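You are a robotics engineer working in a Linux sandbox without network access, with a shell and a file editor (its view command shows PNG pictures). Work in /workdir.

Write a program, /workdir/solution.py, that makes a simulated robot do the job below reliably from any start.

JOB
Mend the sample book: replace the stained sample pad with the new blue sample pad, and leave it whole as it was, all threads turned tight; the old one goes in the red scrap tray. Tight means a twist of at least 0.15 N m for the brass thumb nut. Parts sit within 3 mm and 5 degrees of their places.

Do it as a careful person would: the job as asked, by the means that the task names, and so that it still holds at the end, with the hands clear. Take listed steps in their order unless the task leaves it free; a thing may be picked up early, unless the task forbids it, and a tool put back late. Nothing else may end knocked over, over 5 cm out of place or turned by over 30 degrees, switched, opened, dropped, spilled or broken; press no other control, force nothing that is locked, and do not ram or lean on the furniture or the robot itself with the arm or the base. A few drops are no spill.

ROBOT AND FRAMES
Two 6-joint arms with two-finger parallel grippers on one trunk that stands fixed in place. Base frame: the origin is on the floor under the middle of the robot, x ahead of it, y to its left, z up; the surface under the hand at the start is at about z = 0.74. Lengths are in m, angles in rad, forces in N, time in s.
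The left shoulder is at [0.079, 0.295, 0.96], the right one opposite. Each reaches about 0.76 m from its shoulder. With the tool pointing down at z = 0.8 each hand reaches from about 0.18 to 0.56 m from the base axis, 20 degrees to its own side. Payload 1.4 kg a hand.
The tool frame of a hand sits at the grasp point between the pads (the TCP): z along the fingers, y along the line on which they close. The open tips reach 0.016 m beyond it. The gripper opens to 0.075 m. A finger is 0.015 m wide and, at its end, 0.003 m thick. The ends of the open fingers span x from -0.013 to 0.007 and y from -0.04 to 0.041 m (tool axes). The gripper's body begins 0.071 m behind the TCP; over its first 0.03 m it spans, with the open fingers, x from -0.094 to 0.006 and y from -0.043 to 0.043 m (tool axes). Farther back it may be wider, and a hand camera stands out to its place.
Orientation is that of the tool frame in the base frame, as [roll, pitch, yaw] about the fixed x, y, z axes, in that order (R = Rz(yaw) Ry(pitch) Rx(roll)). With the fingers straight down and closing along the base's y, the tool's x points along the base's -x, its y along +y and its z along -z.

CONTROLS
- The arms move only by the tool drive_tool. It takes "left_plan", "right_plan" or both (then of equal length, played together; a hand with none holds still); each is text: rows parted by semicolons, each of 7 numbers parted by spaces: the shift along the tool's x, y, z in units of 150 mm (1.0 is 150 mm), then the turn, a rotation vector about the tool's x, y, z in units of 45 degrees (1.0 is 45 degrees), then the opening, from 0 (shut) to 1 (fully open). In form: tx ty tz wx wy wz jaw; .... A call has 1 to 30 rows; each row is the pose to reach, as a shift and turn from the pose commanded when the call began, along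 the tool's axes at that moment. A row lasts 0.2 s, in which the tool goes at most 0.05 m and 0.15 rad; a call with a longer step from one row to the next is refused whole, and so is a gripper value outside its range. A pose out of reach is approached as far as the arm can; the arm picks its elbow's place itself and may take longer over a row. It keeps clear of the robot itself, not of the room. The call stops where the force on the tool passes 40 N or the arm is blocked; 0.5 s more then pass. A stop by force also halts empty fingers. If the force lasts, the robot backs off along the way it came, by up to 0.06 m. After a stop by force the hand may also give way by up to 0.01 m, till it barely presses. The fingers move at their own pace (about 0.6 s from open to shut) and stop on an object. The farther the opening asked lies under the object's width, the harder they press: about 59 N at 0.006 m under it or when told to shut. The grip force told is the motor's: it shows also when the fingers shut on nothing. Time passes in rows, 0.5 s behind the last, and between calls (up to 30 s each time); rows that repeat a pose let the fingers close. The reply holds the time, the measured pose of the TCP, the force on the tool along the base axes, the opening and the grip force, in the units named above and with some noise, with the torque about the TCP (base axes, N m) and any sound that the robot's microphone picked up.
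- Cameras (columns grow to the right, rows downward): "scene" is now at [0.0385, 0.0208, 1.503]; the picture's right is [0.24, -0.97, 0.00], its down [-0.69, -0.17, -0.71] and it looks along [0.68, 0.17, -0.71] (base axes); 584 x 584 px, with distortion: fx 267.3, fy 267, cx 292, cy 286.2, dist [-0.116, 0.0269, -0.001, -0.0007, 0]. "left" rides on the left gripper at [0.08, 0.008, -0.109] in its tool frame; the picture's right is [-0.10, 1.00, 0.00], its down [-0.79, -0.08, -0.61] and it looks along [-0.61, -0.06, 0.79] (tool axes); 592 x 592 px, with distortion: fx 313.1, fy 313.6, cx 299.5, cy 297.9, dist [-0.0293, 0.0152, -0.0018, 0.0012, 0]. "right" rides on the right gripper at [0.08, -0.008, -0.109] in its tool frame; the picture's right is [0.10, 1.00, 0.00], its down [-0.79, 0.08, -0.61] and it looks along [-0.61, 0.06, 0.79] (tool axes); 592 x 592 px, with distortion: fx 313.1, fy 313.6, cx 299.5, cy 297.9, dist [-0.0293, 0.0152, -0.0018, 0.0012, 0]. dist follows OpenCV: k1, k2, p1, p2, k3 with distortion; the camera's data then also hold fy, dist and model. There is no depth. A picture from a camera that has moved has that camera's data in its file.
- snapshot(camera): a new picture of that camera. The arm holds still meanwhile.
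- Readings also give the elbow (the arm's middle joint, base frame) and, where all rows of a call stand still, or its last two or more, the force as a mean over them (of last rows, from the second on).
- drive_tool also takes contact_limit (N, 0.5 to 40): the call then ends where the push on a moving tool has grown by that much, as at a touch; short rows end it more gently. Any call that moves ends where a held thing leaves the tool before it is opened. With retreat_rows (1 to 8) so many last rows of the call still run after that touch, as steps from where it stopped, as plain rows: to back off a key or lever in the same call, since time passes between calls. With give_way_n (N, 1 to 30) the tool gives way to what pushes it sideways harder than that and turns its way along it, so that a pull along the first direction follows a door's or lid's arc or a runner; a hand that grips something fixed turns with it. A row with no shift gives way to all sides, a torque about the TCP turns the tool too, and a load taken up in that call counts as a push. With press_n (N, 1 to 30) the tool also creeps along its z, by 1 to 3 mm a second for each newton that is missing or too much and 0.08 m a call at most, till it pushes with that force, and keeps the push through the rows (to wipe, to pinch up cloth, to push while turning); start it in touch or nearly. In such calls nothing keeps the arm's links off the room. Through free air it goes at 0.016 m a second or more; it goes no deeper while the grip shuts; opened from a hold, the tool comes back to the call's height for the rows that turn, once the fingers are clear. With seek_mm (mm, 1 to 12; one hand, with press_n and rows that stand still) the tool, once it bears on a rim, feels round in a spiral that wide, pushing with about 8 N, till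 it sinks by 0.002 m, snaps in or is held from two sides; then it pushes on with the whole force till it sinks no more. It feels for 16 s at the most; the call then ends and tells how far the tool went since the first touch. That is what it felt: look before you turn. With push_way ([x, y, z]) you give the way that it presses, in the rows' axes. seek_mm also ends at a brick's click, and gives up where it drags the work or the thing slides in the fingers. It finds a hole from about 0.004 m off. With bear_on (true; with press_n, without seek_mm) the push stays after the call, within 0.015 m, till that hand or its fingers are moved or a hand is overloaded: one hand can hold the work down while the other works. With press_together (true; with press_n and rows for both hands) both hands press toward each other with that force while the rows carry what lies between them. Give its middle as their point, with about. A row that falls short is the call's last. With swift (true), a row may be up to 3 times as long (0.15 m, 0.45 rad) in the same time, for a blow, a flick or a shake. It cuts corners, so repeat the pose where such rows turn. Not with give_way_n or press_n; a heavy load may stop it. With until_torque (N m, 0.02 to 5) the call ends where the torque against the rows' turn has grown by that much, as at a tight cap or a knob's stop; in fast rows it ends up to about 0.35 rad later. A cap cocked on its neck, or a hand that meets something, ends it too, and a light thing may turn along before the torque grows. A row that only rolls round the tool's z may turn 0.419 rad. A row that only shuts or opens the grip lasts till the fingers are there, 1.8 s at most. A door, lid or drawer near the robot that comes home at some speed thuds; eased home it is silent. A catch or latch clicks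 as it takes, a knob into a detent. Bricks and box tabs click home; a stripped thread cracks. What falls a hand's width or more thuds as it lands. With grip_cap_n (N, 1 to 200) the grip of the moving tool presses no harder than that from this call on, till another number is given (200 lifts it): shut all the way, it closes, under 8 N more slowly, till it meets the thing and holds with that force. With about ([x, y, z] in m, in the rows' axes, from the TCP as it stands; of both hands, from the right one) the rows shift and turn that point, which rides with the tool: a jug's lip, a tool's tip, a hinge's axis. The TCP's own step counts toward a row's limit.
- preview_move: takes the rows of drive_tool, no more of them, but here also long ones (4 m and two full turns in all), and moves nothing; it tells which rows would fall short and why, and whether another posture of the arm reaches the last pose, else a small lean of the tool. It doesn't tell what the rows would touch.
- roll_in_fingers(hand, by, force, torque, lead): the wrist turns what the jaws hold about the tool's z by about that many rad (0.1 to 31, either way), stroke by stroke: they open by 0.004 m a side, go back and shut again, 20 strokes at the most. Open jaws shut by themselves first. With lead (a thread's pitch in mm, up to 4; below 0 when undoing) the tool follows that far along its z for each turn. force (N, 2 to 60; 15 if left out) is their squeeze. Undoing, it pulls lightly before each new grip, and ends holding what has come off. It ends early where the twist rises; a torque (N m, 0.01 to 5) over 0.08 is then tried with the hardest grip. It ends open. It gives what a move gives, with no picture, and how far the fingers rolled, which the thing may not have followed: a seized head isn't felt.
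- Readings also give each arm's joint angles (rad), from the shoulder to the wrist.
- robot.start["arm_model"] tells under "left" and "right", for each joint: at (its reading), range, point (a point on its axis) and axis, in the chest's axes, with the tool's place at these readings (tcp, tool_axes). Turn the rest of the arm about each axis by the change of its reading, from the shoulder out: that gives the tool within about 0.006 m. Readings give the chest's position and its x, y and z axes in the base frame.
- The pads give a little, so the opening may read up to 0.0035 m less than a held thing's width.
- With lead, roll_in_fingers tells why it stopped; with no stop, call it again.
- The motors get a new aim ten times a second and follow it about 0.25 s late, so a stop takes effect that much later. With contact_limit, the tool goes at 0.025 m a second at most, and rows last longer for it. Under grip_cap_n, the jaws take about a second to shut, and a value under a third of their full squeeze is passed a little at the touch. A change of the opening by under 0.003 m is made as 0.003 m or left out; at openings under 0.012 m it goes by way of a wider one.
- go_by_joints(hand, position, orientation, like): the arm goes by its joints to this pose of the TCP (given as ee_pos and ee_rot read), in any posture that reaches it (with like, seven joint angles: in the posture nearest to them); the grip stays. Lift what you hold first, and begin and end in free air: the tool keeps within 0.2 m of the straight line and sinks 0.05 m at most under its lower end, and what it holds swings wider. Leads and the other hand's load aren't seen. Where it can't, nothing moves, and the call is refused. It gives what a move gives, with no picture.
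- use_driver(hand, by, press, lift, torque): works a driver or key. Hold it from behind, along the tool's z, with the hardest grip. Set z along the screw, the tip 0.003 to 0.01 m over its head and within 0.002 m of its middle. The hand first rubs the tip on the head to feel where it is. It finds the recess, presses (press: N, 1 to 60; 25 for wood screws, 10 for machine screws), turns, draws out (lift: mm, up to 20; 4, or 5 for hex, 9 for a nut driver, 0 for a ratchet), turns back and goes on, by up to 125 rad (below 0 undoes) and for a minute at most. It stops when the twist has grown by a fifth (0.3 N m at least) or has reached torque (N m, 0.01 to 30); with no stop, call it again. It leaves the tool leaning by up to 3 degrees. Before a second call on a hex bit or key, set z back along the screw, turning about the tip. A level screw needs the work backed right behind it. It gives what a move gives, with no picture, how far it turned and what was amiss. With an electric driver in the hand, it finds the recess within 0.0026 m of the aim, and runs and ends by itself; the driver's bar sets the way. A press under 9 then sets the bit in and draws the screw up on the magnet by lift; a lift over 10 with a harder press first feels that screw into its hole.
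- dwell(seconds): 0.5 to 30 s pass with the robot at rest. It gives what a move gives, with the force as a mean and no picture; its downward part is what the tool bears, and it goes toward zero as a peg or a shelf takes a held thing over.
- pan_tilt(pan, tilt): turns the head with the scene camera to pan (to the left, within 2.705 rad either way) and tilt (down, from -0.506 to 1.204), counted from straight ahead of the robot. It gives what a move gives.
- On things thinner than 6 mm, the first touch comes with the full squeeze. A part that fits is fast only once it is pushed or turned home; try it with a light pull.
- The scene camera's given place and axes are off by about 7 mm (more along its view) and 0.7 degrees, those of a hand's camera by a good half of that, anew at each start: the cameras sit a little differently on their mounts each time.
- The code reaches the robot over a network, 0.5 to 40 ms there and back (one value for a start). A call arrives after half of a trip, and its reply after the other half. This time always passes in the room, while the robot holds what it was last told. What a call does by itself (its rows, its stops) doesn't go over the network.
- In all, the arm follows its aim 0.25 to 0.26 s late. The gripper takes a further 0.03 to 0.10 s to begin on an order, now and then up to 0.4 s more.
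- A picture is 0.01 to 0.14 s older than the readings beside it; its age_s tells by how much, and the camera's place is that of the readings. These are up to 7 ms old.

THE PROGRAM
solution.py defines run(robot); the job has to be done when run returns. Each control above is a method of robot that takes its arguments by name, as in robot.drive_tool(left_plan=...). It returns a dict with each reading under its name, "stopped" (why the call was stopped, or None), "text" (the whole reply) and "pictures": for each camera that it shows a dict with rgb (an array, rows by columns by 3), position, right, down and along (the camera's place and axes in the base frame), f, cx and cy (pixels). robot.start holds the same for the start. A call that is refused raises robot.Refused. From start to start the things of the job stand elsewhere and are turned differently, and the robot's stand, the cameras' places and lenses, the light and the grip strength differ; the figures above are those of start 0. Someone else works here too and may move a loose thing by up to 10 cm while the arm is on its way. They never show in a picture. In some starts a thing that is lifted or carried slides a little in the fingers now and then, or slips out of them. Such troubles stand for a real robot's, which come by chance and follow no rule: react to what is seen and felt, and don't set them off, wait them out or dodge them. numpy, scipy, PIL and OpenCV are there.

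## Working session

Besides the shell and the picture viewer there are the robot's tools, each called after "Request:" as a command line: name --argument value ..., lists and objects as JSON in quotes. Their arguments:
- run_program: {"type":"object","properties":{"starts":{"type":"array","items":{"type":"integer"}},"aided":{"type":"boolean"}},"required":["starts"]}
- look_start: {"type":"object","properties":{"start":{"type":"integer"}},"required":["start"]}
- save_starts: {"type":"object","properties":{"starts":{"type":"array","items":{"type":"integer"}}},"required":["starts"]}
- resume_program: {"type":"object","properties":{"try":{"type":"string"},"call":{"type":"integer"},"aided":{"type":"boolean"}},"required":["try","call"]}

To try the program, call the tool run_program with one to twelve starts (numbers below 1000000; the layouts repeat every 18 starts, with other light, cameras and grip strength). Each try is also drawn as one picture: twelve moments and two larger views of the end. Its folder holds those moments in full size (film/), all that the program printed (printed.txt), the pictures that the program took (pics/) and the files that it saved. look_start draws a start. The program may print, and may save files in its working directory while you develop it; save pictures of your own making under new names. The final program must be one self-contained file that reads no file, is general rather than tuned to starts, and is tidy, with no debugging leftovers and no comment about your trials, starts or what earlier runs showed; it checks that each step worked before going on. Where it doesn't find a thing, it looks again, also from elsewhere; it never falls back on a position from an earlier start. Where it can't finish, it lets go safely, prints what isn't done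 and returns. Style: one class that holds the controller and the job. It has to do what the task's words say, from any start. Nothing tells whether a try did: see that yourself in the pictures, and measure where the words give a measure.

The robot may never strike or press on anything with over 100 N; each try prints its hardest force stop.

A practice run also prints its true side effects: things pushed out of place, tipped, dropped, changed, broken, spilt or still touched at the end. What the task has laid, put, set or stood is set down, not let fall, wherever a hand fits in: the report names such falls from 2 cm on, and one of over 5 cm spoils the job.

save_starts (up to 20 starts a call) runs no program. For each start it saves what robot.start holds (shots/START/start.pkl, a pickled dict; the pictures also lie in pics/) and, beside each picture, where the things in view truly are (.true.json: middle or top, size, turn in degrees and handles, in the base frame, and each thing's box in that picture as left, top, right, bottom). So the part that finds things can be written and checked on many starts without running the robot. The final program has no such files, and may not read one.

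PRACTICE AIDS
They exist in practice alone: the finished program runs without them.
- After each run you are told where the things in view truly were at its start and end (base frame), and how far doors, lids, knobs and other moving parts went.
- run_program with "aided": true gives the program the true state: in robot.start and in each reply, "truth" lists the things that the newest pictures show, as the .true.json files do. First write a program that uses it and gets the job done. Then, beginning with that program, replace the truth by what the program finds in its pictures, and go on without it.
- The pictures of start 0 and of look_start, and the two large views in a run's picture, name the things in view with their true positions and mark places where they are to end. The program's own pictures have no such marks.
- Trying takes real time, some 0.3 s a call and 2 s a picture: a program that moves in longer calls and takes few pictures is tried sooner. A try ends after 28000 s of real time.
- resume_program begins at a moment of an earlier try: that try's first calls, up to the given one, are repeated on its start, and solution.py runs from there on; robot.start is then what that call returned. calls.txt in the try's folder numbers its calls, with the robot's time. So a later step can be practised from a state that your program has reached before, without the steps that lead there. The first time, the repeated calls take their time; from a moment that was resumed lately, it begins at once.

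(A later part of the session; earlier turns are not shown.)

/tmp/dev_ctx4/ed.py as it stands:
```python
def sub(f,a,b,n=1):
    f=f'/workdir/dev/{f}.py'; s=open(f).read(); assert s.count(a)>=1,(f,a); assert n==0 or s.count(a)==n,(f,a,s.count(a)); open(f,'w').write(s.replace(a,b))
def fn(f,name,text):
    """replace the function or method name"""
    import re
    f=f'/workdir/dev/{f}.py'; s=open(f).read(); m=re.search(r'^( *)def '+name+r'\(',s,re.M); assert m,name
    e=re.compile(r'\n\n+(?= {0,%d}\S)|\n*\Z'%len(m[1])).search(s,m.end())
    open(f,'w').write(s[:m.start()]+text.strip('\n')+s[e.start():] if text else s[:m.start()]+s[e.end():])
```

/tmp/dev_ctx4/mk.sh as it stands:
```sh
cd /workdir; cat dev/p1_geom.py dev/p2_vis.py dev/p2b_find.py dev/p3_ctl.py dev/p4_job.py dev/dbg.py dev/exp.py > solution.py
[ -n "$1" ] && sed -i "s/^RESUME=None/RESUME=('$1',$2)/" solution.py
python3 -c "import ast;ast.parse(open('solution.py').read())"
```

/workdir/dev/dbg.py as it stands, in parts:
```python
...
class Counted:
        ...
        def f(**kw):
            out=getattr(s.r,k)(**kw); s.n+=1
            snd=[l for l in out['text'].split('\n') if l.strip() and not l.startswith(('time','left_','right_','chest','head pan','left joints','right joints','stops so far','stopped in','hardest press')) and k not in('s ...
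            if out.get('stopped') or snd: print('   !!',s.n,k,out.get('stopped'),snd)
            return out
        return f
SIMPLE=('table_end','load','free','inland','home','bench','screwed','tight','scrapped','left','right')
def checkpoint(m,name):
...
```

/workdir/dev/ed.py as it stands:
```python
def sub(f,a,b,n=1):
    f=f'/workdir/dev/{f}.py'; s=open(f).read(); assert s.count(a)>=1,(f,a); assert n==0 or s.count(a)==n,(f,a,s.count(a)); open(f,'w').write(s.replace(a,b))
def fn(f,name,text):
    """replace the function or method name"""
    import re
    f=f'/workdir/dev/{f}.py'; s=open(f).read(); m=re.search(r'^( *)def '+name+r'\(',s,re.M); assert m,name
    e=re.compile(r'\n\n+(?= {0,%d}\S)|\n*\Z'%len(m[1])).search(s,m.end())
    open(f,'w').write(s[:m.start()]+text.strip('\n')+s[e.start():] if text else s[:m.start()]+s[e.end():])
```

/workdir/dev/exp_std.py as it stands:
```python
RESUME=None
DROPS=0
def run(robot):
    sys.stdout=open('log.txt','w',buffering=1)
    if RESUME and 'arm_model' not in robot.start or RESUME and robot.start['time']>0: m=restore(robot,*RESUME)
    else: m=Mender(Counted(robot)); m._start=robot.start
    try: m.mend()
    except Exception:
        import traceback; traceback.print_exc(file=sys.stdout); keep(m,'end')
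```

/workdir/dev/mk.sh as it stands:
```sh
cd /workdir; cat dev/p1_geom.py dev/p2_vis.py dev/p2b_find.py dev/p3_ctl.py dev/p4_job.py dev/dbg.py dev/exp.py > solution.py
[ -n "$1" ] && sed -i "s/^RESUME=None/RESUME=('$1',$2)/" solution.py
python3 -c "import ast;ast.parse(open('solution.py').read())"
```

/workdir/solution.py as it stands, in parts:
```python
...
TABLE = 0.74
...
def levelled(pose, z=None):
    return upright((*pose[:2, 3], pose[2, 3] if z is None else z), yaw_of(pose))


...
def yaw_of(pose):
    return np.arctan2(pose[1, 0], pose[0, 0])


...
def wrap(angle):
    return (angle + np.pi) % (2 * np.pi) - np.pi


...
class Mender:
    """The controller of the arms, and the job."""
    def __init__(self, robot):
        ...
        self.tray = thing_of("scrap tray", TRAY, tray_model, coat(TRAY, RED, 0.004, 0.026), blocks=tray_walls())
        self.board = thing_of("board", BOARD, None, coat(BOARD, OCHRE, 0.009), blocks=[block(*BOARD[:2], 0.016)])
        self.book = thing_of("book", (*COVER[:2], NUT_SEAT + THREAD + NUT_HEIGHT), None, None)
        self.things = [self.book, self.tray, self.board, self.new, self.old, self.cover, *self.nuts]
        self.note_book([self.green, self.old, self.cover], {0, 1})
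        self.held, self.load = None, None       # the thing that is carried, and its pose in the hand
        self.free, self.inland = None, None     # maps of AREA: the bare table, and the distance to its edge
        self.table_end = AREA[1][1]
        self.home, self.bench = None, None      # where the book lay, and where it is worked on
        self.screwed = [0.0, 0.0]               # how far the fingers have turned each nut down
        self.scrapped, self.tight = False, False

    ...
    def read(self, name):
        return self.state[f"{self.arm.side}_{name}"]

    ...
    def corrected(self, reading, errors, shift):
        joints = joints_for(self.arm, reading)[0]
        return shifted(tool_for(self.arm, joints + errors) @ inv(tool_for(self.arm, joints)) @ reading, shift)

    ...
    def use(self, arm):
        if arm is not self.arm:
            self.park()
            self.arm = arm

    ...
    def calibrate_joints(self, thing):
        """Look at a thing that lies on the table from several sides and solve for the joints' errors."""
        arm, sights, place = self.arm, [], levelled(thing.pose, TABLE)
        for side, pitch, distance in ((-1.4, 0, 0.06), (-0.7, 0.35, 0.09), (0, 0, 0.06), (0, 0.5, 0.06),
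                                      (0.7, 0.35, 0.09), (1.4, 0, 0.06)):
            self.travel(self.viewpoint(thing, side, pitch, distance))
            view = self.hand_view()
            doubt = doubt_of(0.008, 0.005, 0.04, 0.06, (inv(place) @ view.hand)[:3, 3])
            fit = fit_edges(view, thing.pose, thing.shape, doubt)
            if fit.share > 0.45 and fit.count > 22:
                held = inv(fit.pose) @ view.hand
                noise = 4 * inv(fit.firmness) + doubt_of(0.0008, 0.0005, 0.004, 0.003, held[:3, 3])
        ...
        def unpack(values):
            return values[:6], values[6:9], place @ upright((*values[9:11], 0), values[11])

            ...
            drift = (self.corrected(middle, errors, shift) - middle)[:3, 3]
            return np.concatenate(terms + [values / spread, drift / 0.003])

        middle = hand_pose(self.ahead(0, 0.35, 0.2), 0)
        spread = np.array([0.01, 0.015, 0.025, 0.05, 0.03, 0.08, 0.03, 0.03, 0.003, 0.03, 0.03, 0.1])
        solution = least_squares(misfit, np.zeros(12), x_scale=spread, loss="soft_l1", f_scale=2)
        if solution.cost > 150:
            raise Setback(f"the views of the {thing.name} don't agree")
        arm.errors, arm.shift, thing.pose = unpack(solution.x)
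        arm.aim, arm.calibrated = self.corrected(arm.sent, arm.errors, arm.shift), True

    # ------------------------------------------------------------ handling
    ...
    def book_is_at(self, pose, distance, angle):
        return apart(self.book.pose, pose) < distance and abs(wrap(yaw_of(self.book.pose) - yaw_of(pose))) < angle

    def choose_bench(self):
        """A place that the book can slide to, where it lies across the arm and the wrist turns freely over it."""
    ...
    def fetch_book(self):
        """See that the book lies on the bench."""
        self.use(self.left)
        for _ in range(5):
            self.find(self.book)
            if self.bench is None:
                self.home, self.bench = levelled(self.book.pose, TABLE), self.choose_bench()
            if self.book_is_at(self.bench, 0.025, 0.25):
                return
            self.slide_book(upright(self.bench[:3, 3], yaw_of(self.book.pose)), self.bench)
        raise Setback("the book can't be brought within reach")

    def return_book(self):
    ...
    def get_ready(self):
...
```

Request:
resume_program --try "052_start407" --call 1122 --aided true

```text
start 407: the program ran to its end; ended at 1806 s after 153 calls; force stops 0; side effects: none; picture: runs/056_start407/film.png
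truly, at the start (base frame, m): sample book middle [0.524, 0.238, 0.77], turned -43.0 degrees; red sample pad middle [0.524, 0.238, 0.754], turned -43.0 degrees; green sample pad middle [0.524, 0.238, 0.766], turned -43.0 degrees; blue sample pad middle [0.523, 0.393, 0.758], turned -29.0 degrees; front cover middle [0.524, 0.238, 0.788], turned -43.0 degrees; brass thumb nut middle [0.498, 0.284, 0.799], turned -43.0 degrees; brass thumb nut middle [0.571, 0.216, 0.799], turned -43.0 degrees; stained sample pad middle [0.524, 0.238, 0.778], turned -43.0 degrees; scrap tray top [0.484, -0.058, 0.744], turned -84.0 degrees; red scrap tray middle [0.484, -0.058, 0.755], turned -84.0 degrees; spare pad board middle [0.512, 0.429, 0.746], turned -89.0 degrees
truly, at the end (base frame, m): sample book middle [0.387, 0.209, 0.77], turned -106.0 degrees; red sample pad middle [0.387, 0.209, 0.754], turned -106.0 degrees; green sample pad middle [0.387, 0.209, 0.766], turned -107.0 degrees; blue sample pad middle [0.387, 0.209, 0.778], turned -106.0 degrees; front cover middle [0.387, 0.209, 0.788], turned -107.0 degrees; brass thumb nut middle [0.416, 0.252, 0.799], turned 125.0 degrees; brass thumb nut middle [0.388, 0.156, 0.799], turned -52.0 degrees; stained sample pad middle [0.484, -0.058, 0.75], turned -84.0 degrees; scrap tray top [0.484, -0.058, 0.744], turned -84.0 degrees; spare pad board middle [0.512, 0.429, 0.746], turned -89.0 degrees; red scrap tray middle [0.484, -0.058, 0.755], turned -84.0 degrees; sample book leaflet middle [0.778, 0.201, 0.873], turned -76.0 degrees
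```

```bash
cd /workdir; cp dev/old/final_v2.py solution.py; for r in runs/05[3-9]*; do echo $r; grep "^R\|Error\|Traceback\|!!" $r/log.txt; done
```

```text
runs/054_start413
R start 413 1726.9
R post 0 at 201.0 off 12 opening 0.023 idle [-0.02 -0.03]
R  loosen 0:-0.28/-0.20/12.7 0:-0.42/-0.24/12.6 3:-0.42/-0.27/12.9 5:-0.37/-0.24/12.8 7:-0.41/-0.25/12.8 | book -106.0
R  tighten 7:-0.03/0.05/12.8 7:0.28/0.19/12.8 6:0.39/0.31/12.7 4:0.44/0.29/12.7 2:0.46/0.34/12.7 0:0.50/0.36/12.6 | book -106.0
R post 1 at 104.0 off 13 opening 0.0232 idle [-0.02 -0.05]
R  loosen -1:-0.29/-0.19/14.1 0:-0.37/-0.27/14.2 3:-0.37/-0.27/14.0 5:-0.35/-0.27/14.0 8:-0.37/-0.24/13.9 | book -107.0
R  tighten 8:0.02/0.04/14.1 8:0.33/0.31/14.1 6:0.37/0.31/14.0 4:0.42/0.28/13.9 2:0.44/0.35/13.8 0:0.44/0.32/13.7 | book -107.0
runs/055_start410
R start 410 1689.7
R post 0 at 173.0 off 13 opening 0.0231 idle [-0.06 -0.04]
R  loosen 0:-0.17/-0.07/14.1 0:-0.30/-0.20/14.0 2:-0.35/-0.21/14.2 4:-0.38/-0.24/14.2 7:-0.29/-0.25/14.1 | book -111.0
R  tighten 7:0.06/0.05/14.2 7:0.27/0.38/13.4 5:0.37/0.29/13.6 4:0.40/0.35/13.7 1:0.38/0.34/13.4 | book -111.0
R post 1 at 106.0 off 13 opening 0.0231 idle [-0.06 -0.03]
R  loosen -1:-0.24/-0.12/13.9 0:-0.35/-0.39/13.9 1:-0.38/-0.28/13.6 4:-0.33/-0.15/13.7 6:-0.37/-0.24/13.6 | book -112.0
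R  tighten 6:-0.01/0.06/13.6 6:0.27/0.13/13.6 6:0.34/0.26/13.5 4:0.37/0.31/13.5 2:0.40/0.29/13.5 0:0.46/0.31/13.5 | book -112.0
runs/056_start407
R start 407 1618.2
R post 0 at 232.0 off 12 opening 0.0232 idle [-0.03 -0.05]
R  loosen 0:-0.28/-0.25/15.0 1:-0.35/-0.37/14.8 1:-0.45/-0.45/14.7 4:-0.39/-0.32/14.7 6:-0.45/-0.38/14.6 | book -105.0
R  tighten 6:-0.08/-0.10/14.7 6:0.25/0.12/14.4 5:0.43/0.23/14.3 3:0.41/0.24/14.2 2:0.48/0.33/14.2 0:0.51/0.29/14.2 | book -105.0
R post 1 at 53.0 off 13 opening 0.0232 idle [-0.04 -0.05]
R  loosen 0:-0.31/-0.20/15.4 1:-0.35/-0.31/15.2 2:-0.41/-0.35/15.2 4:-0.37/-0.41/15.2 7:-0.43/-0.31/15.1 | book -106.0
R  tighten 7:-0.04/-0.08/15.3 7:0.29/0.16/15.1 5:0.37/0.26/15.1 3:0.38/0.32/15.0 1:0.41/0.24/15.0 | book -106.0
```

```bash
cd /workdir/dev; cat > /tmp/e1.py <<'E'
from ed import *
import glob
def anysub(old,new):
    fs=[f for f in glob.glob('p[1-4]*.py') if old in open(f).read()]
    assert len(fs)==1,(old,fs)
    s=open(fs[0]).read(); assert s.count(old)==1; open(fs[0],'w').write(s.replace(old,new))
anysub('''        arm.errors, arm.shift, thing.pose = unpack(solution.x)
        arm.aim, arm.calibrated = self.corrected(arm.sent, arm.errors, arm.shift), True
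''','''        errors, shift, thing.pose = unpack(solution.x)
        self.set_calibration(errors, shift)

    def set_calibration(self, errors, shift):
        arm = self.arm
        arm.errors, arm.shift, arm.calibrated = errors, shift, True
        arm.aim = self.corrected(arm.sent, errors, shift)
''')
anysub("        arm, sights, place = self.arm, [], levelled(thing.pose, TABLE)\n","        sights, place = [], levelled(thing.pose, TABLE)\n")
anysub('''        self.home, self.bench = None, None      # where the book lay, and where it is worked on
''','''        self.home, self.bench = None, None      # where the book lay, and where it is worked on
        self.home_calibration = None            # that of the left arm when it saw where the book lay
''')
anysub('''self.choose_bench()
''','''self.choose_bench()
                self.home_calibration = self.left.errors, self.left.shift
''')
anysub('''        self.use(self.left)
        self.find(self.book)
        for _ in range(3):
            if not self.book_is_at(self.home, 0.003, 0.04):
''','''        self.use(self.left)
        self.set_calibration(*self.home_calibration)
        self.find(self.book)
        for _ in range(3):
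            if not self.book_is_at(self.home, 0.0015, 0.02):
''')
E
PYTHONPATH=. python3 /tmp/e1.py; cd ..; sed -i "s/'home','bench',/'home','bench','home_calibration',/" dev/dbg.py
cat > dev/exp.py <<'E'
RESUME=None
def run(robot):
    sys.stdout=open('log.txt','w',buffering=1)
    m=Mender(Counted(robot)); m._start=robot.start
    try:
        def book():
            b=[t for t in m.state['truth'] if t['name']=='sample book'][0]; return np.r_[np.array(b['centre'][:2])*1e3,b['yaw']]
        b0=book(); m.get_ready(); f=m.find
        def find(t):
            f(t); print('R seen',((m.book.pose-m.home)[:2,3]*1e3).round(1),round(np.degrees(wrap(yaw_of(m.book.pose)-yaw_of(m.home))),1),'true',(book()-b0).round())
        m.find=find; m.return_book()
    except Exception:
        import traceback; traceback.print_exc(file=sys.stdout)
E
sh dev/mk.sh; cp dev/exp.py dev/exp_return.py; cp dev/exp_std.py dev/exp.py; sed -n '/def inspect/,/def survey/p;/def find(/,/def calibrate_mount/p' solution.py
```

```text
    def inspect(self, thing):
        """Look for a thing close up at its last place; False if it isn't there."""
        for _ in range(3):
            before = thing.pose
            views = [self.look_at(thing, side) for side in ((-1.5, 0, 1.5) if thing.astray else (0,))]
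            found = self.make_out(thing, views) if thing.astray else self.recognise(thing, *views)
            if apart(before, thing.pose) < 0.04:
                break
        if thing in self.nuts and abs(thing.pose[2, 2]) > 0.99:     # so that some grips run along the book's sides
            turn = wrap(4 * yaw_of(self.book.pose)) / 4 - yaw_of(thing.pose)
            thing.pose = thing.pose @ upright((0, 0, 0), turn * np.sign(thing.pose[2, 2]))
        if thing is self.new and lies_low(thing):                   # the board is bare then, and may be in the way
            matches = self.matches_in(views, self.board)
            self.board.pose = next((match.pose for match in matches if match.score > 0.55), self.board.pose)
        return found

    def survey(self):
    def find(self, thing):
        """Look closely at a thing; if it isn't there, search the table for it."""
        if thing.pose is not None and self.inspect(thing):
            return
        tried, last = [], thing.pose
        for match in self.matches_in(self.survey(), thing):
            if len(tried) < 4 and all(apart(match.pose, pose) > 0.04 for pose in tried):
                tried.append(match.pose)
                thing.pose = match.pose
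                if self.inspect(thing):
                    return
        thing.pose = None if last is None else levelled(last, TABLE)
        thing.astray = not thing.astray and thing not in (self.book, self.tray)     # look the other way next time
        raise Setback(f"the {thing.name} can't be found")

    def calibrate_mount(self):
        def find(t):
            f(t); print('R seen',((m.book.pose-m.home)[:2,3]*1e3).round(1),round(np.degrees(wrap(yaw_of(m.book.pose)-yaw_of(m.home))),1),'true',(book()-b0).round())
        m.find=find; m.return_book()
    except Exception:
        import traceback; traceback.print_exc(file=sys.stdout)
```

Request:
run_program --starts '[402,403,405,407,409,411]' --aided true

```text
start 402: the program ran to its end; ended at 52 s after 30 calls; force stops 0; side effects: none; picture: runs/057_start402/film.png
truly, at the start (base frame, m): sample book middle [0.528, 0.142, 0.77], turned -105.0 degrees; red sample pad middle [0.528, 0.142, 0.754], turned -105.0 degrees; green sample pad middle [0.528, 0.142, 0.766], turned -105.0 degrees; blue sample pad middle [0.644, 0.435, 0.758], turned -6.0 degrees; front cover middle [0.528, 0.142, 0.788], turned -105.0 degrees; brass thumb nut middle [0.557, 0.186, 0.799], turned -105.0 degrees; brass thumb nut middle [0.53, 0.089, 0.799], turned -105.0 degrees; stained sample pad middle [0.528, 0.142, 0.778], turned -105.0 degrees; scrap tray top [0.638, -0.092, 0.744], turned -93.0 degrees; spare pad board middle [0.597, 0.353, 0.746], turned -105.0 degrees; red scrap tray middle [0.638, -0.092, 0.755], turned -93.0 degrees
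truly, at the end (base frame, m): sample book middle [0.528, 0.142, 0.77], turned -105.0 degrees; red sample pad middle [0.528, 0.142, 0.754], turned -105.0 degrees; green sample pad middle [0.528, 0.142, 0.766], turned -105.0 degrees; blue sample pad middle [0.644, 0.435, 0.758], turned -6.0 degrees; front cover middle [0.528, 0.142, 0.788], turned -105.0 degrees; brass thumb nut middle [0.557, 0.186, 0.799], turned -105.0 degrees; brass thumb nut middle [0.53, 0.089, 0.799], turned -105.0 degrees; stained sample pad middle [0.528, 0.142, 0.778], turned -105.0 degrees; scrap tray top [0.638, -0.092, 0.744], turned -93.0 degrees; spare pad board middle [0.597, 0.353, 0.746], turned -105.0 degrees; red scrap tray middle [0.638, -0.092, 0.755], turned -93.0 degrees; sample book leaflet middle [0.863, 0.2, 0.873], turned -84.0 degrees

start 403: the program ran to its end; ended at 52 s after 30 calls; force stops 0; side effects: none; picture: runs/057_start403/film.png
truly, at the start (base frame, m): sample book middle [0.495, 0.141, 0.77], turned -82.0 degrees; red sample pad middle [0.495, 0.141, 0.754], turned -82.0 degrees; green sample pad middle [0.495, 0.141, 0.766], turned -82.0 degrees; blue sample pad middle [0.545, 0.324, 0.758], turned 98.0 degrees; front cover middle [0.495, 0.141, 0.788], turned -82.0 degrees; brass thumb nut middle [0.504, 0.193, 0.799], turned -82.0 degrees; brass thumb nut middle [0.518, 0.094, 0.799], turned -82.0 degrees; stained sample pad middle [0.495, 0.141, 0.778], turned -82.0 degrees; scrap tray top [0.534, -0.18, 0.744], turned -115.0 degrees; red scrap tray middle [0.534, -0.18, 0.755], turned -115.0 degrees; spare pad board middle [0.53, 0.372, 0.746], turned -76.0 degrees
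truly, at the end (base frame, m): sample book middle [0.495, 0.141, 0.77], turned -82.0 degrees; red sample pad middle [0.495, 0.141, 0.754], turned -82.0 degrees; green sample pad middle [0.495, 0.141, 0.766], turned -82.0 degrees; blue sample pad middle [0.545, 0.324, 0.758], turned 98.0 degrees; front cover middle [0.495, 0.141, 0.788], turned -82.0 degrees; brass thumb nut middle [0.504, 0.193, 0.799], turned -82.0 degrees; brass thumb nut middle [0.518, 0.094, 0.799], turned -82.0 degrees; stained sample pad middle [0.495, 0.141, 0.778], turned -82.0 degrees; scrap tray top [0.534, -0.18, 0.744], turned -115.0 degrees; spare pad board middle [0.53, 0.372, 0.746], turned -76.0 degrees; red scrap tray middle [0.534, -0.18, 0.755], turned -115.0 degrees; sample book leaflet middle [0.833, 0.181, 0.873], turned -90.0 degrees

start 405: the program ran to its end; ended at 54 s after 30 calls; force stops 0; side effects: none; picture: runs/057_start405/film.png
truly, at the start (base frame, m): sample book middle [0.557, 0.114, 0.77], turned -125.0 degrees; red sample pad middle [0.557, 0.114, 0.754], turned -125.0 degrees; green sample pad middle [0.557, 0.114, 0.766], turned -125.0 degrees; blue sample pad middle [0.494, 0.287, 0.758], turned -83.0 degrees; front cover middle [0.557, 0.114, 0.788], turned -125.0 degrees; brass thumb nut middle [0.599, 0.145, 0.799], turned -125.0 degrees; brass thumb nut middle [0.542, 0.063, 0.799], turned -125.0 degrees; stained sample pad middle [0.557, 0.114, 0.778], turned -125.0 degrees; scrap tray top [0.499, -0.152, 0.744], turned -117.0 degrees; red scrap tray middle [0.499, -0.152, 0.755], turned -117.0 degrees; spare pad board middle [0.484, 0.386, 0.746], turned -90.0 degrees
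truly, at the end (base frame, m): sample book middle [0.557, 0.114, 0.77], turned -125.0 degrees; red sample pad middle [0.557, 0.114, 0.754], turned -125.0 degrees; green sample pad middle [0.557, 0.114, 0.766], turned -125.0 degrees; blue sample pad middle [0.494, 0.287, 0.758], turned -83.0 degrees; front cover middle [0.557, 0.114, 0.788], turned -125.0 degrees; brass thumb nut middle [0.599, 0.145, 0.799], turned -125.0 degrees; brass thumb nut middle [0.542, 0.063, 0.799], turned -125.0 degrees; stained sample pad middle [0.557, 0.114, 0.778], turned -125.0 degrees; scrap tray top [0.499, -0.152, 0.744], turned -117.0 degrees; sample book leaflet middle [0.791, 0.086, 0.873], turned -86.0 degrees; spare pad board middle [0.484, 0.386, 0.746], turned -90.0 degrees; red scrap tray middle [0.499, -0.152, 0.755], turned -117.0 degrees

start 407: the program ran to its end; ended at 53 s after 31 calls; force stops 0; side effects: none; picture: runs/057_start407/film.png
truly, at the start (base frame, m): sample book middle [0.524, 0.238, 0.77], turned -43.0 degrees; red sample pad middle [0.524, 0.238, 0.754], turned -43.0 degrees; green sample pad middle [0.524, 0.238, 0.766], turned -43.0 degrees; blue sample pad middle [0.523, 0.393, 0.758], turned -29.0 degrees; front cover middle [0.524, 0.238, 0.788], turned -43.0 degrees; brass thumb nut middle [0.498, 0.284, 0.799], turned -43.0 degrees; brass thumb nut middle [0.571, 0.216, 0.799], turned -43.0 degrees; stained sample pad middle [0.524, 0.238, 0.778], turned -43.0 degrees; scrap tray top [0.484, -0.058, 0.744], turned -84.0 degrees; red scrap tray middle [0.484, -0.058, 0.755], turned -84.0 degrees; spare pad board middle [0.512, 0.429, 0.746], turned -89.0 degrees
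truly, at the end (base frame, m): sample book middle [0.524, 0.238, 0.77], turned -43.0 degrees; red sample pad middle [0.524, 0.238, 0.754], turned -43.0 degrees; green sample pad middle [0.524, 0.238, 0.766], turned -43.0 degrees; blue sample pad middle [0.523, 0.393, 0.758], turned -29.0 degrees; front cover middle [0.524, 0.238, 0.788], turned -43.0 degrees; brass thumb nut middle [0.498, 0.284, 0.799], turned -43.0 degrees; brass thumb nut middle [0.571, 0.216, 0.799], turned -43.0 degrees; stained sample pad middle [0.524, 0.238, 0.778], turned -43.0 degrees; scrap tray top [0.484, -0.058, 0.744], turned -84.0 degrees; spare pad board middle [0.512, 0.429, 0.746], turned -89.0 degrees; sample book leaflet middle [0.778, 0.201, 0.873], turned -76.0 degrees; red scrap tray middle [0.484, -0.058, 0.755], turned -84.0 degrees

start 409: the program ran to its end; ended at 55 s after 31 calls; force stops 0; side effects: none; picture: runs/057_start409/film.png
truly, at the start (base frame, m): sample book middle [0.522, 0.099, 0.77], turned -124.0 degrees; red sample pad middle [0.522, 0.099, 0.754], turned -124.0 degrees; green sample pad middle [0.522, 0.099, 0.766], turned -124.0 degrees; blue sample pad middle [0.645, 0.417, 0.758], turned -173.0 degrees; front cover middle [0.522, 0.099, 0.788], turned -124.0 degrees; brass thumb nut middle [0.563, 0.132, 0.799], turned -124.0 degrees; brass thumb nut middle [0.507, 0.049, 0.799], turned -124.0 degrees; stained sample pad middle [0.522, 0.099, 0.778], turned -124.0 degrees; scrap tray top [0.609, -0.151, 0.744], turned -65.0 degrees; red scrap tray middle [0.609, -0.151, 0.755], turned -65.0 degrees; spare pad board middle [0.59, 0.375, 0.746], turned -96.0 degrees
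truly, at the end (base frame, m): sample book middle [0.522, 0.099, 0.77], turned -124.0 degrees; red sample pad middle [0.522, 0.099, 0.754], turned -124.0 degrees; green sample pad middle [0.522, 0.099, 0.766], turned -124.0 degrees; front cover middle [0.522, 0.099, 0.788], turned -124.0 degrees; brass thumb nut middle [0.563, 0.132, 0.799], turned -124.0 degrees; brass thumb nut middle [0.507, 0.049, 0.799], turned -124.0 degrees; stained sample pad middle [0.522, 0.099, 0.778], turned -124.0 degrees; scrap tray top [0.609, -0.151, 0.744], turned -65.0 degrees; red scrap tray middle [0.609, -0.151, 0.755], turned -65.0 degrees; spare pad board middle [0.59, 0.375, 0.746], turned -96.0 degrees; sample book leaflet middle [0.879, 0.11, 0.873], turned -94.0 degrees

start 411: the program ran to its end; ended at 53 s after 30 calls; force stops 0; side effects: none; picture: runs/057_start411/film.png
truly, at the start (base frame, m): sample book middle [0.47, 0.135, 0.77], turned -36.0 degrees; red sample pad middle [0.47, 0.135, 0.754], turned -36.0 degrees; green sample pad middle [0.47, 0.135, 0.766], turned -36.0 degrees; blue sample pad middle [0.561, 0.314, 0.758], turned 143.0 degrees; front cover middle [0.47, 0.135, 0.788], turned -36.0 degrees; brass thumb nut middle [0.44, 0.178, 0.799], turned -36.0 degrees; brass thumb nut middle [0.52, 0.118, 0.799], turned -36.0 degrees; stained sample pad middle [0.47, 0.135, 0.778], turned -36.0 degrees; scrap tray top [0.506, -0.126, 0.744], turned -64.0 degrees; spare pad board middle [0.542, 0.362, 0.746], turned -67.0 degrees; red scrap tray middle [0.506, -0.126, 0.755], turned -64.0 degrees; sample book leaflet middle [0.785, 0.185, 0.873], turned -89.0 degrees
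truly, at the end (base frame, m): sample book middle [0.47, 0.135, 0.77], turned -36.0 degrees; red sample pad middle [0.47, 0.135, 0.754], turned -36.0 degrees; green sample pad middle [0.47, 0.135, 0.766], turned -36.0 degrees; blue sample pad middle [0.561, 0.314, 0.758], turned 143.0 degrees; front cover middle [0.47, 0.135, 0.788], turned -36.0 degrees; brass thumb nut middle [0.44, 0.178, 0.799], turned -36.0 degrees; brass thumb nut middle [0.52, 0.118, 0.799], turned -36.0 degrees; stained sample pad middle [0.47, 0.135, 0.778], turned -36.0 degrees; scrap tray top [0.506, -0.126, 0.744], turned -64.0 degrees; spare pad board middle [0.542, 0.362, 0.746], turned -67.0 degrees; red scrap tray middle [0.506, -0.126, 0.755], turned -64.0 degrees; sample book leaflet middle [0.785, 0.185, 0.873], turned -89.0 degrees
```

```bash
cd /workdir; cp dev/old/final_v2.py solution.py; for r in runs/057*; do echo $r; grep "^R\|Error\|Traceback\|!!" $r/log.txt; done
```

```text
runs/057_start402
Traceback (most recent call last):
NameError: name 'sights' is not defined
runs/057_start403
Traceback (most recent call last):
NameError: name 'sights' is not defined
runs/057_start405
Traceback (most recent call last):
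NameError: name 'sights' is not defined
runs/057_start407
Traceback (most recent call last):
NameError: name 'sights' is not defined
runs/057_start409
Traceback (most recent call last):
NameError: name 'sights' is not defined
runs/057_start411
Traceback (most recent call last):
NameError: name 'sights' is not defined
```

```bash
cd /workdir; md5sum solution.py; tail -22 runs/057_start402/log.txt | cut -c1-200; cat dev/final.sh; grep -n "sights" dev/p*.py | cut -c1-200; grep -n "set_calibration" -A7 dev/p3_ctl.py | cut -c1-200
```

```text
6d3d7937a6795e715f740c95dd182d4d  solution.py
    fit005 book share 0.80 n 46 at [527.8 145.5 736.7] -109.7 moved [2.3 4.6 2.7] [ 0.1 -0.1 -0.5]
    fit006 book share 0.75 n 67 at [525.9 147.4 732.1] -108.6 moved [ 1.2  2.4 -2.1] [0.7 0.1 0.5]
    fit007 book share 0.80 n 51 at [524.6 145.7 736. ] -109.4 moved [3.2 1.5 1.8] [-0.1 -0.3 -0.2]
    fit008 book share 0.76 n 61 at [526.8 148.1 729.2] -108.5 moved [ 0.3  3.2 -5. ] [0.2 1.  0.7]
    fit009 book share 0.74 n 56 at [522.  151.5 733. ] -109.0 moved [-1.4 -2.7 -1.5] [-0.6  0.7  0.2]
    fit010 book share 0.77 n 46 at [521.2 146.5 735.2] -109.0 moved [ 3.5 -1.9  0.8] [-0.7 -0.9  0.1]
Traceback (most recent call last):
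  File "solution.py", line 2004, in run
    b0=book(); m.get_ready(); f=m.find
               ~~~~~~~~~~~^^
  File "solution.py", line 1766, in get_ready
    self.calibrate_joints(self.book)
    ~~~~~~~~~~~~~~~~~~~~~^^^^^^^^^^^
  File "solution.py", line 1951, in g
    return f(m,*a,**k)
  File "solution.py", line 1202, in calibrate_joints
    self.set_calibration(errors, shift)
    ~~~~~~~~~~~~~~~~~~~~^^^^^^^^^^^^^^^
  File "solution.py", line 1208, in set_calibration
    print('calib', len(sights), np.degrees(arm.errors).round(2), solution.x[6:].round(4), solution.cost)  #DBG
                       ^^^^^^
NameError: name 'sights' is not defined
cd /workdir
cat dev/p1_geom.py dev/p2_vis.py dev/p2b_find.py dev/p3_ctl.py dev/p4_job.py | grep -v '#DBG$' > solution.py
python3 - <<'PY'
s=open('/workdir/solution.py').read()
a="kinds=kinds,\n                  slopes=np.stack(slopes, -1), pixels=pixels)"
assert a in s
s=s.replace(a,"kinds=kinds, slopes=np.stack(slopes, -1))")
s=s.rstrip('\n')+'\n\n\ndef run(robot):\n    Mender(robot).mend()\n'
open('/workdir/solution.py','w').write(s)
import ast; ast.parse(s)
PY
dev/p3_ctl.py:459:        sights, place = [], levelled(thing.pose, TABLE)
dev/p3_ctl.py:469:                sights.append((self.reading(), held, np.linalg.cholesky(inv(noise)).T))
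dev/p3_ctl.py:470:        if len(sights) < 4:
dev/p3_ctl.py:479:                     for read, held, weight in sights]
dev/p3_ctl.py:495:        print('calib', len(sights), np.degrees(arm.errors).round(2), solution.x[6:].round(4), solution.cost)  #DBG
489:        self.set_calibration(errors, shift)
490-
491:    def set_calibration(self, errors, shift):
492-        arm = self.arm
493-        arm.errors, arm.shift, arm.calibrated = errors, shift, True
494-        arm.aim = self.corrected(arm.sent, errors, shift)
495-        print('calib', len(sights), np.degrees(arm.errors).round(2), solution.x[6:].round(4), solution.cost)  #DBG
496-
497-    # ------------------------------------------------------------ handling
498-
```

```bash
cd /workdir; python3 - <<'E'
L=open('dev/p3_ctl.py').read().split('\n')
l=L.pop(494); assert 'calib' in l and l.endswith('#DBG')
L.insert(489,l.replace('arm.errors','errors')); open('dev/p3_ctl.py','w').write('\n'.join(L))
E
sh dev/final.sh; diff dev/old/final_v2.py solution.py; cp dev/exp_return.py dev/exp.py; sh dev/mk.sh; cp dev/exp_std.py dev/exp.py
```

```text
748a749
>         self.home_calibration = None            # that of the left arm when it saw where the book lay
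1169c1170
<         arm, sights, place = self.arm, [], levelled(thing.pose, TABLE)
---
>         sights, place = [], levelled(thing.pose, TABLE)
1198,1199c1199,1205
<         arm.errors, arm.shift, thing.pose = unpack(solution.x)
<         arm.aim, arm.calibrated = self.corrected(arm.sent, arm.errors, arm.shift), True
---
>         errors, shift, thing.pose = unpack(solution.x)
>         self.set_calibration(errors, shift)
> 
>     def set_calibration(self, errors, shift):
>         arm = self.arm
>         arm.errors, arm.shift, arm.calibrated = errors, shift, True
>         arm.aim = self.corrected(arm.sent, errors, shift)
1470a1477
>                 self.home_calibration = self.left.errors, self.left.shift
1477a1485
>         self.set_calibration(*self.home_calibration)
1480c1488
<             if not self.book_is_at(self.home, 0.003, 0.04):
---
>             if not self.book_is_at(self.home, 0.0015, 0.02):
```

Request:
run_program --starts '[402,403,405,407,411]' --aided true

```text
start 402: the program ran to its end; ended at 191 s after 116 calls; force stops 0; side effects: none; picture: runs/058_start402/film.png
truly, at the start (base frame, m): sample book middle [0.528, 0.142, 0.77], turned -105.0 degrees; red sample pad middle [0.528, 0.142, 0.754], turned -105.0 degrees; green sample pad middle [0.528, 0.142, 0.766], turned -105.0 degrees; blue sample pad middle [0.644, 0.435, 0.758], turned -6.0 degrees; front cover middle [0.528, 0.142, 0.788], turned -105.0 degrees; brass thumb nut middle [0.557, 0.186, 0.799], turned -105.0 degrees; brass thumb nut middle [0.53, 0.089, 0.799], turned -105.0 degrees; stained sample pad middle [0.528, 0.142, 0.778], turned -105.0 degrees; scrap tray top [0.638, -0.092, 0.744], turned -93.0 degrees; spare pad board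 middle [0.597, 0.353, 0.746], turned -105.0 degrees; red scrap tray middle [0.638, -0.092, 0.755], turned -93.0 degrees
truly, at the end (base frame, m): sample book middle [0.524, 0.141, 0.77], turned -106.0 degrees; red sample pad middle [0.524, 0.141, 0.754], turned -106.0 degrees; green sample pad middle [0.524, 0.141, 0.766], turned -106.0 degrees; front cover middle [0.524, 0.141, 0.788], turned -106.0 degrees; brass thumb nut middle [0.554, 0.185, 0.799], turned -106.0 degrees; brass thumb nut middle [0.526, 0.089, 0.799], turned -106.0 degrees; stained sample pad middle [0.524, 0.141, 0.778], turned -106.0 degrees; scrap tray top [0.638, -0.092, 0.744], turned -93.0 degrees; spare pad board middle [0.597, 0.353, 0.746], turned -105.0 degrees; red scrap tray middle [0.638, -0.092, 0.755], turned -93.0 degrees; sample book leaflet middle [0.863, 0.2, 0.873], turned -84.0 degrees

start 403: the program ran to its end; ended at 176 s after 110 calls; force stops 0; side effects: none; picture: runs/058_start403/film.png
truly, at the start (base frame, m): sample book middle [0.495, 0.141, 0.77], turned -82.0 degrees; red sample pad middle [0.495, 0.141, 0.754], turned -82.0 degrees; green sample pad middle [0.495, 0.141, 0.766], turned -82.0 degrees; blue sample pad middle [0.545, 0.324, 0.758], turned 98.0 degrees; front cover middle [0.495, 0.141, 0.788], turned -82.0 degrees; brass thumb nut middle [0.504, 0.193, 0.799], turned -82.0 degrees; brass thumb nut middle [0.518, 0.094, 0.799], turned -82.0 degrees; stained sample pad middle [0.495, 0.141, 0.778], turned -82.0 degrees; scrap tray top [0.534, -0.18, 0.744], turned -115.0 degrees; red scrap tray middle [0.534, -0.18, 0.755], turned -115.0 degrees; spare pad board middle [0.53, 0.372, 0.746], turned -76.0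 degrees
truly, at the end (base frame, m): sample book middle [0.493, 0.14, 0.77], turned -83.0 degrees; red sample pad middle [0.493, 0.14, 0.754], turned -83.0 degrees; green sample pad middle [0.493, 0.14, 0.766], turned -83.0 degrees; blue sample pad middle [0.545, 0.324, 0.758], turned 98.0 degrees; front cover middle [0.493, 0.14, 0.788], turned -83.0 degrees; brass thumb nut middle [0.503, 0.192, 0.799], turned -83.0 degrees; brass thumb nut middle [0.516, 0.093, 0.799], turned -83.0 degrees; stained sample pad middle [0.493, 0.14, 0.778], turned -83.0 degrees; scrap tray top [0.534, -0.18, 0.744], turned -115.0 degrees; spare pad board middle [0.53, 0.372, 0.746], turned -76.0 degrees; sample book leaflet middle [0.833, 0.181, 0.873], turned -90.0 degrees; red scrap tray middle [0.534, -0.18, 0.755], turned -115.0 degrees

start 405: the program ran to its end; ended at 214 s after 135 calls; force stops 0; side effects: none; picture: runs/058_start405/film.png
truly, at the start (base frame, m): sample book middle [0.557, 0.114, 0.77], turned -125.0 degrees; red sample pad middle [0.557, 0.114, 0.754], turned -125.0 degrees; green sample pad middle [0.557, 0.114, 0.766], turned -125.0 degrees; blue sample pad middle [0.494, 0.287, 0.758], turned -83.0 degrees; front cover middle [0.557, 0.114, 0.788], turned -125.0 degrees; brass thumb nut middle [0.599, 0.145, 0.799], turned -125.0 degrees; brass thumb nut middle [0.542, 0.063, 0.799], turned -125.0 degrees; stained sample pad middle [0.557, 0.114, 0.778], turned -125.0 degrees; scrap tray top [0.499, -0.152, 0.744], turned -117.0 degrees; red scrap tray middle [0.499, -0.152, 0.755], turned -117.0 degrees; spare pad board middle [0.484, 0.386, 0.746], turned -90.0 degrees
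truly, at the end (base frame, m): sample book middle [0.555, 0.11, 0.77], turned -125.0 degrees; red sample pad middle [0.555, 0.11, 0.754], turned -125.0 degrees; green sample pad middle [0.555, 0.11, 0.766], turned -125.0 degrees; blue sample pad middle [0.494, 0.287, 0.758], turned -83.0 degrees; front cover middle [0.555, 0.11, 0.788], turned -125.0 degrees; brass thumb nut middle [0.597, 0.142, 0.799], turned -125.0 degrees; brass thumb nut middle [0.539, 0.06, 0.799], turned -125.0 degrees; stained sample pad middle [0.555, 0.11, 0.778], turned -125.0 degrees; scrap tray top [0.499, -0.152, 0.744], turned -117.0 degrees; sample book leaflet middle [0.791, 0.086, 0.873], turned -86.0 degrees; spare pad board middle [0.484, 0.386, 0.746], turned -90.0 degrees; red scrap tray middle [0.499, -0.152, 0.755], turned -117.0 degrees

start 407: the program ran to its end; ended at 159 s after 95 calls; force stops 0; side effects: none; picture: runs/058_start407/film.png
truly, at the start (base frame, m): sample book middle [0.524, 0.238, 0.77], turned -43.0 degrees; red sample pad middle [0.524, 0.238, 0.754], turned -43.0 degrees; green sample pad middle [0.524, 0.238, 0.766], turned -43.0 degrees; blue sample pad middle [0.523, 0.393, 0.758], turned -29.0 degrees; front cover middle [0.524, 0.238, 0.788], turned -43.0 degrees; brass thumb nut middle [0.498, 0.284, 0.799], turned -43.0 degrees; brass thumb nut middle [0.571, 0.216, 0.799], turned -43.0 degrees; stained sample pad middle [0.524, 0.238, 0.778], turned -43.0 degrees; scrap tray top [0.484, -0.058, 0.744], turned -84.0 degrees; red scrap tray middle [0.484, -0.058, 0.755], turned -84.0 degrees; spare pad board middle [0.512, 0.429, 0.746], turned -89.0 degrees
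truly, at the end (base frame, m): sample book middle [0.523, 0.237, 0.77], turned -43.0 degrees; red sample pad middle [0.523, 0.237, 0.754], turned -43.0 degrees; green sample pad middle [0.523, 0.237, 0.766], turned -43.0 degrees; blue sample pad middle [0.523, 0.393, 0.758], turned -29.0 degrees; front cover middle [0.523, 0.237, 0.788], turned -43.0 degrees; brass thumb nut middle [0.497, 0.283, 0.799], turned -43.0 degrees; brass thumb nut middle [0.57, 0.214, 0.799], turned -43.0 degrees; stained sample pad middle [0.523, 0.237, 0.778], turned -43.0 degrees; scrap tray top [0.484, -0.058, 0.744], turned -84.0 degrees; spare pad board middle [0.512, 0.429, 0.746], turned -89.0 degrees; sample book leaflet middle [0.778, 0.201, 0.873], turned -76.0 degrees; red scrap tray middle [0.484, -0.058, 0.755], turned -84.0 degrees

start 411: the program ran to its end; ended at 191 s after 131 calls; force stops 0; side effects: none; picture: runs/058_start411/film.png
truly, at the start (base frame, m): sample book middle [0.47, 0.135, 0.77], turned -36.0 degrees; red sample pad middle [0.47, 0.135, 0.754], turned -36.0 degrees; green sample pad middle [0.47, 0.135, 0.766], turned -36.0 degrees; blue sample pad middle [0.561, 0.314, 0.758], turned 143.0 degrees; front cover middle [0.47, 0.135, 0.788], turned -36.0 degrees; brass thumb nut middle [0.44, 0.178, 0.799], turned -36.0 degrees; brass thumb nut middle [0.52, 0.118, 0.799], turned -36.0 degrees; stained sample pad middle [0.47, 0.135, 0.778], turned -36.0 degrees; scrap tray top [0.506, -0.126, 0.744], turned -64.0 degrees; spare pad board middle [0.542, 0.362, 0.746], turned -67.0 degrees; red scrap tray middle [0.506, -0.126, 0.755], turned -64.0 degrees; sample book leaflet middle [0.785, 0.185, 0.873], turned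 -89.0 degrees
truly, at the end (base frame, m): sample book middle [0.47, 0.136, 0.77], turned -37.0 degrees; red sample pad middle [0.47, 0.136, 0.754], turned -37.0 degrees; green sample pad middle [0.47, 0.136, 0.766], turned -37.0 degrees; blue sample pad middle [0.561, 0.314, 0.758], turned 143.0 degrees; front cover middle [0.47, 0.136, 0.788], turned -37.0 degrees; brass thumb nut middle [0.439, 0.179, 0.799], turned -37.0 degrees; brass thumb nut middle [0.52, 0.12, 0.799], turned -37.0 degrees; stained sample pad middle [0.47, 0.136, 0.778], turned -37.0 degrees; scrap tray top [0.506, -0.126, 0.744], turned -64.0 degrees; spare pad board middle [0.542, 0.362, 0.746], turned -67.0 degrees; red scrap tray middle [0.506, -0.126, 0.755], turned -64.0 degrees; sample book leaflet middle [0.785, 0.185, 0.873], turned -89.0 degrees
```

```bash
cd /workdir; cp dev/old/final_v2.py solution.py; for r in runs/058*; do echo $r; grep "^R\|Error\|Traceback\|!!" $r/log.txt; done
```

```text
runs/058_start402
R seen [-150.4   47.4] -3.3 true [-148.   45.   -4.]
R seen [-3.5  0.7] 0.6 true [-4. -2.  0.]
R seen [-2.   1.2] -0.0 true [-3. -1. -1.]
R seen [-3.   1.7] -0.3 true [-4. -1. -1.]
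runs/058_start403
R seen [-121.9   47.3] -27.7 true [-119.   47.  -28.]
R seen [-2.5  0.4] -0.1 true [-3. -1. -1.]
R seen [-1.   1.1] -0.1 true [-2. -1. -1.]
runs/058_start405
R seen [-181.9    1.4] 4.7 true [-180.   -1.    5.]
R seen [-2.6 -0.8] -0.3 true [-3. -3.  0.]
R seen [-1.4 -1.1] -0.2 true [-2. -4.  0.]
R seen [-1.1 -1.5] -0.1 true [-2. -4.  0.]
runs/058_start407
R seen [-137.7  -29.6] -63.5 true [-136.  -27.  -63.]
R seen [-0.4  0.1] -0.4 true [-1. -1.  0.]
runs/058_start411
R seen [-97.8  45.2] -74.2 true [-95.  42. -75.]
R seen [-1.5  2. ] -0.0 true [-2.  0. -1.]
R seen [-0.1  2.2] 0.1 true [-1.  1. -1.]
R seen [-0.1  3.3] 0.2 true [ 0.  1. -1.]
```

```bash
cd /workdir; cp dev/old/final_v2.py solution.py; md5sum solution.py; grep -nE "open\(|pickle|truth|DBG|imwrite|imread" solution.py; ls runs | grep -cE "start41[4-9]"
```

```text
6d3d7937a6795e715f740c95dd182d4d  solution.py
1375:    def bring_into_the_open(self, thing):
1389:            self.bring_into_the_open(thing)
1841:            self.bring_into_the_open(part)
0
```

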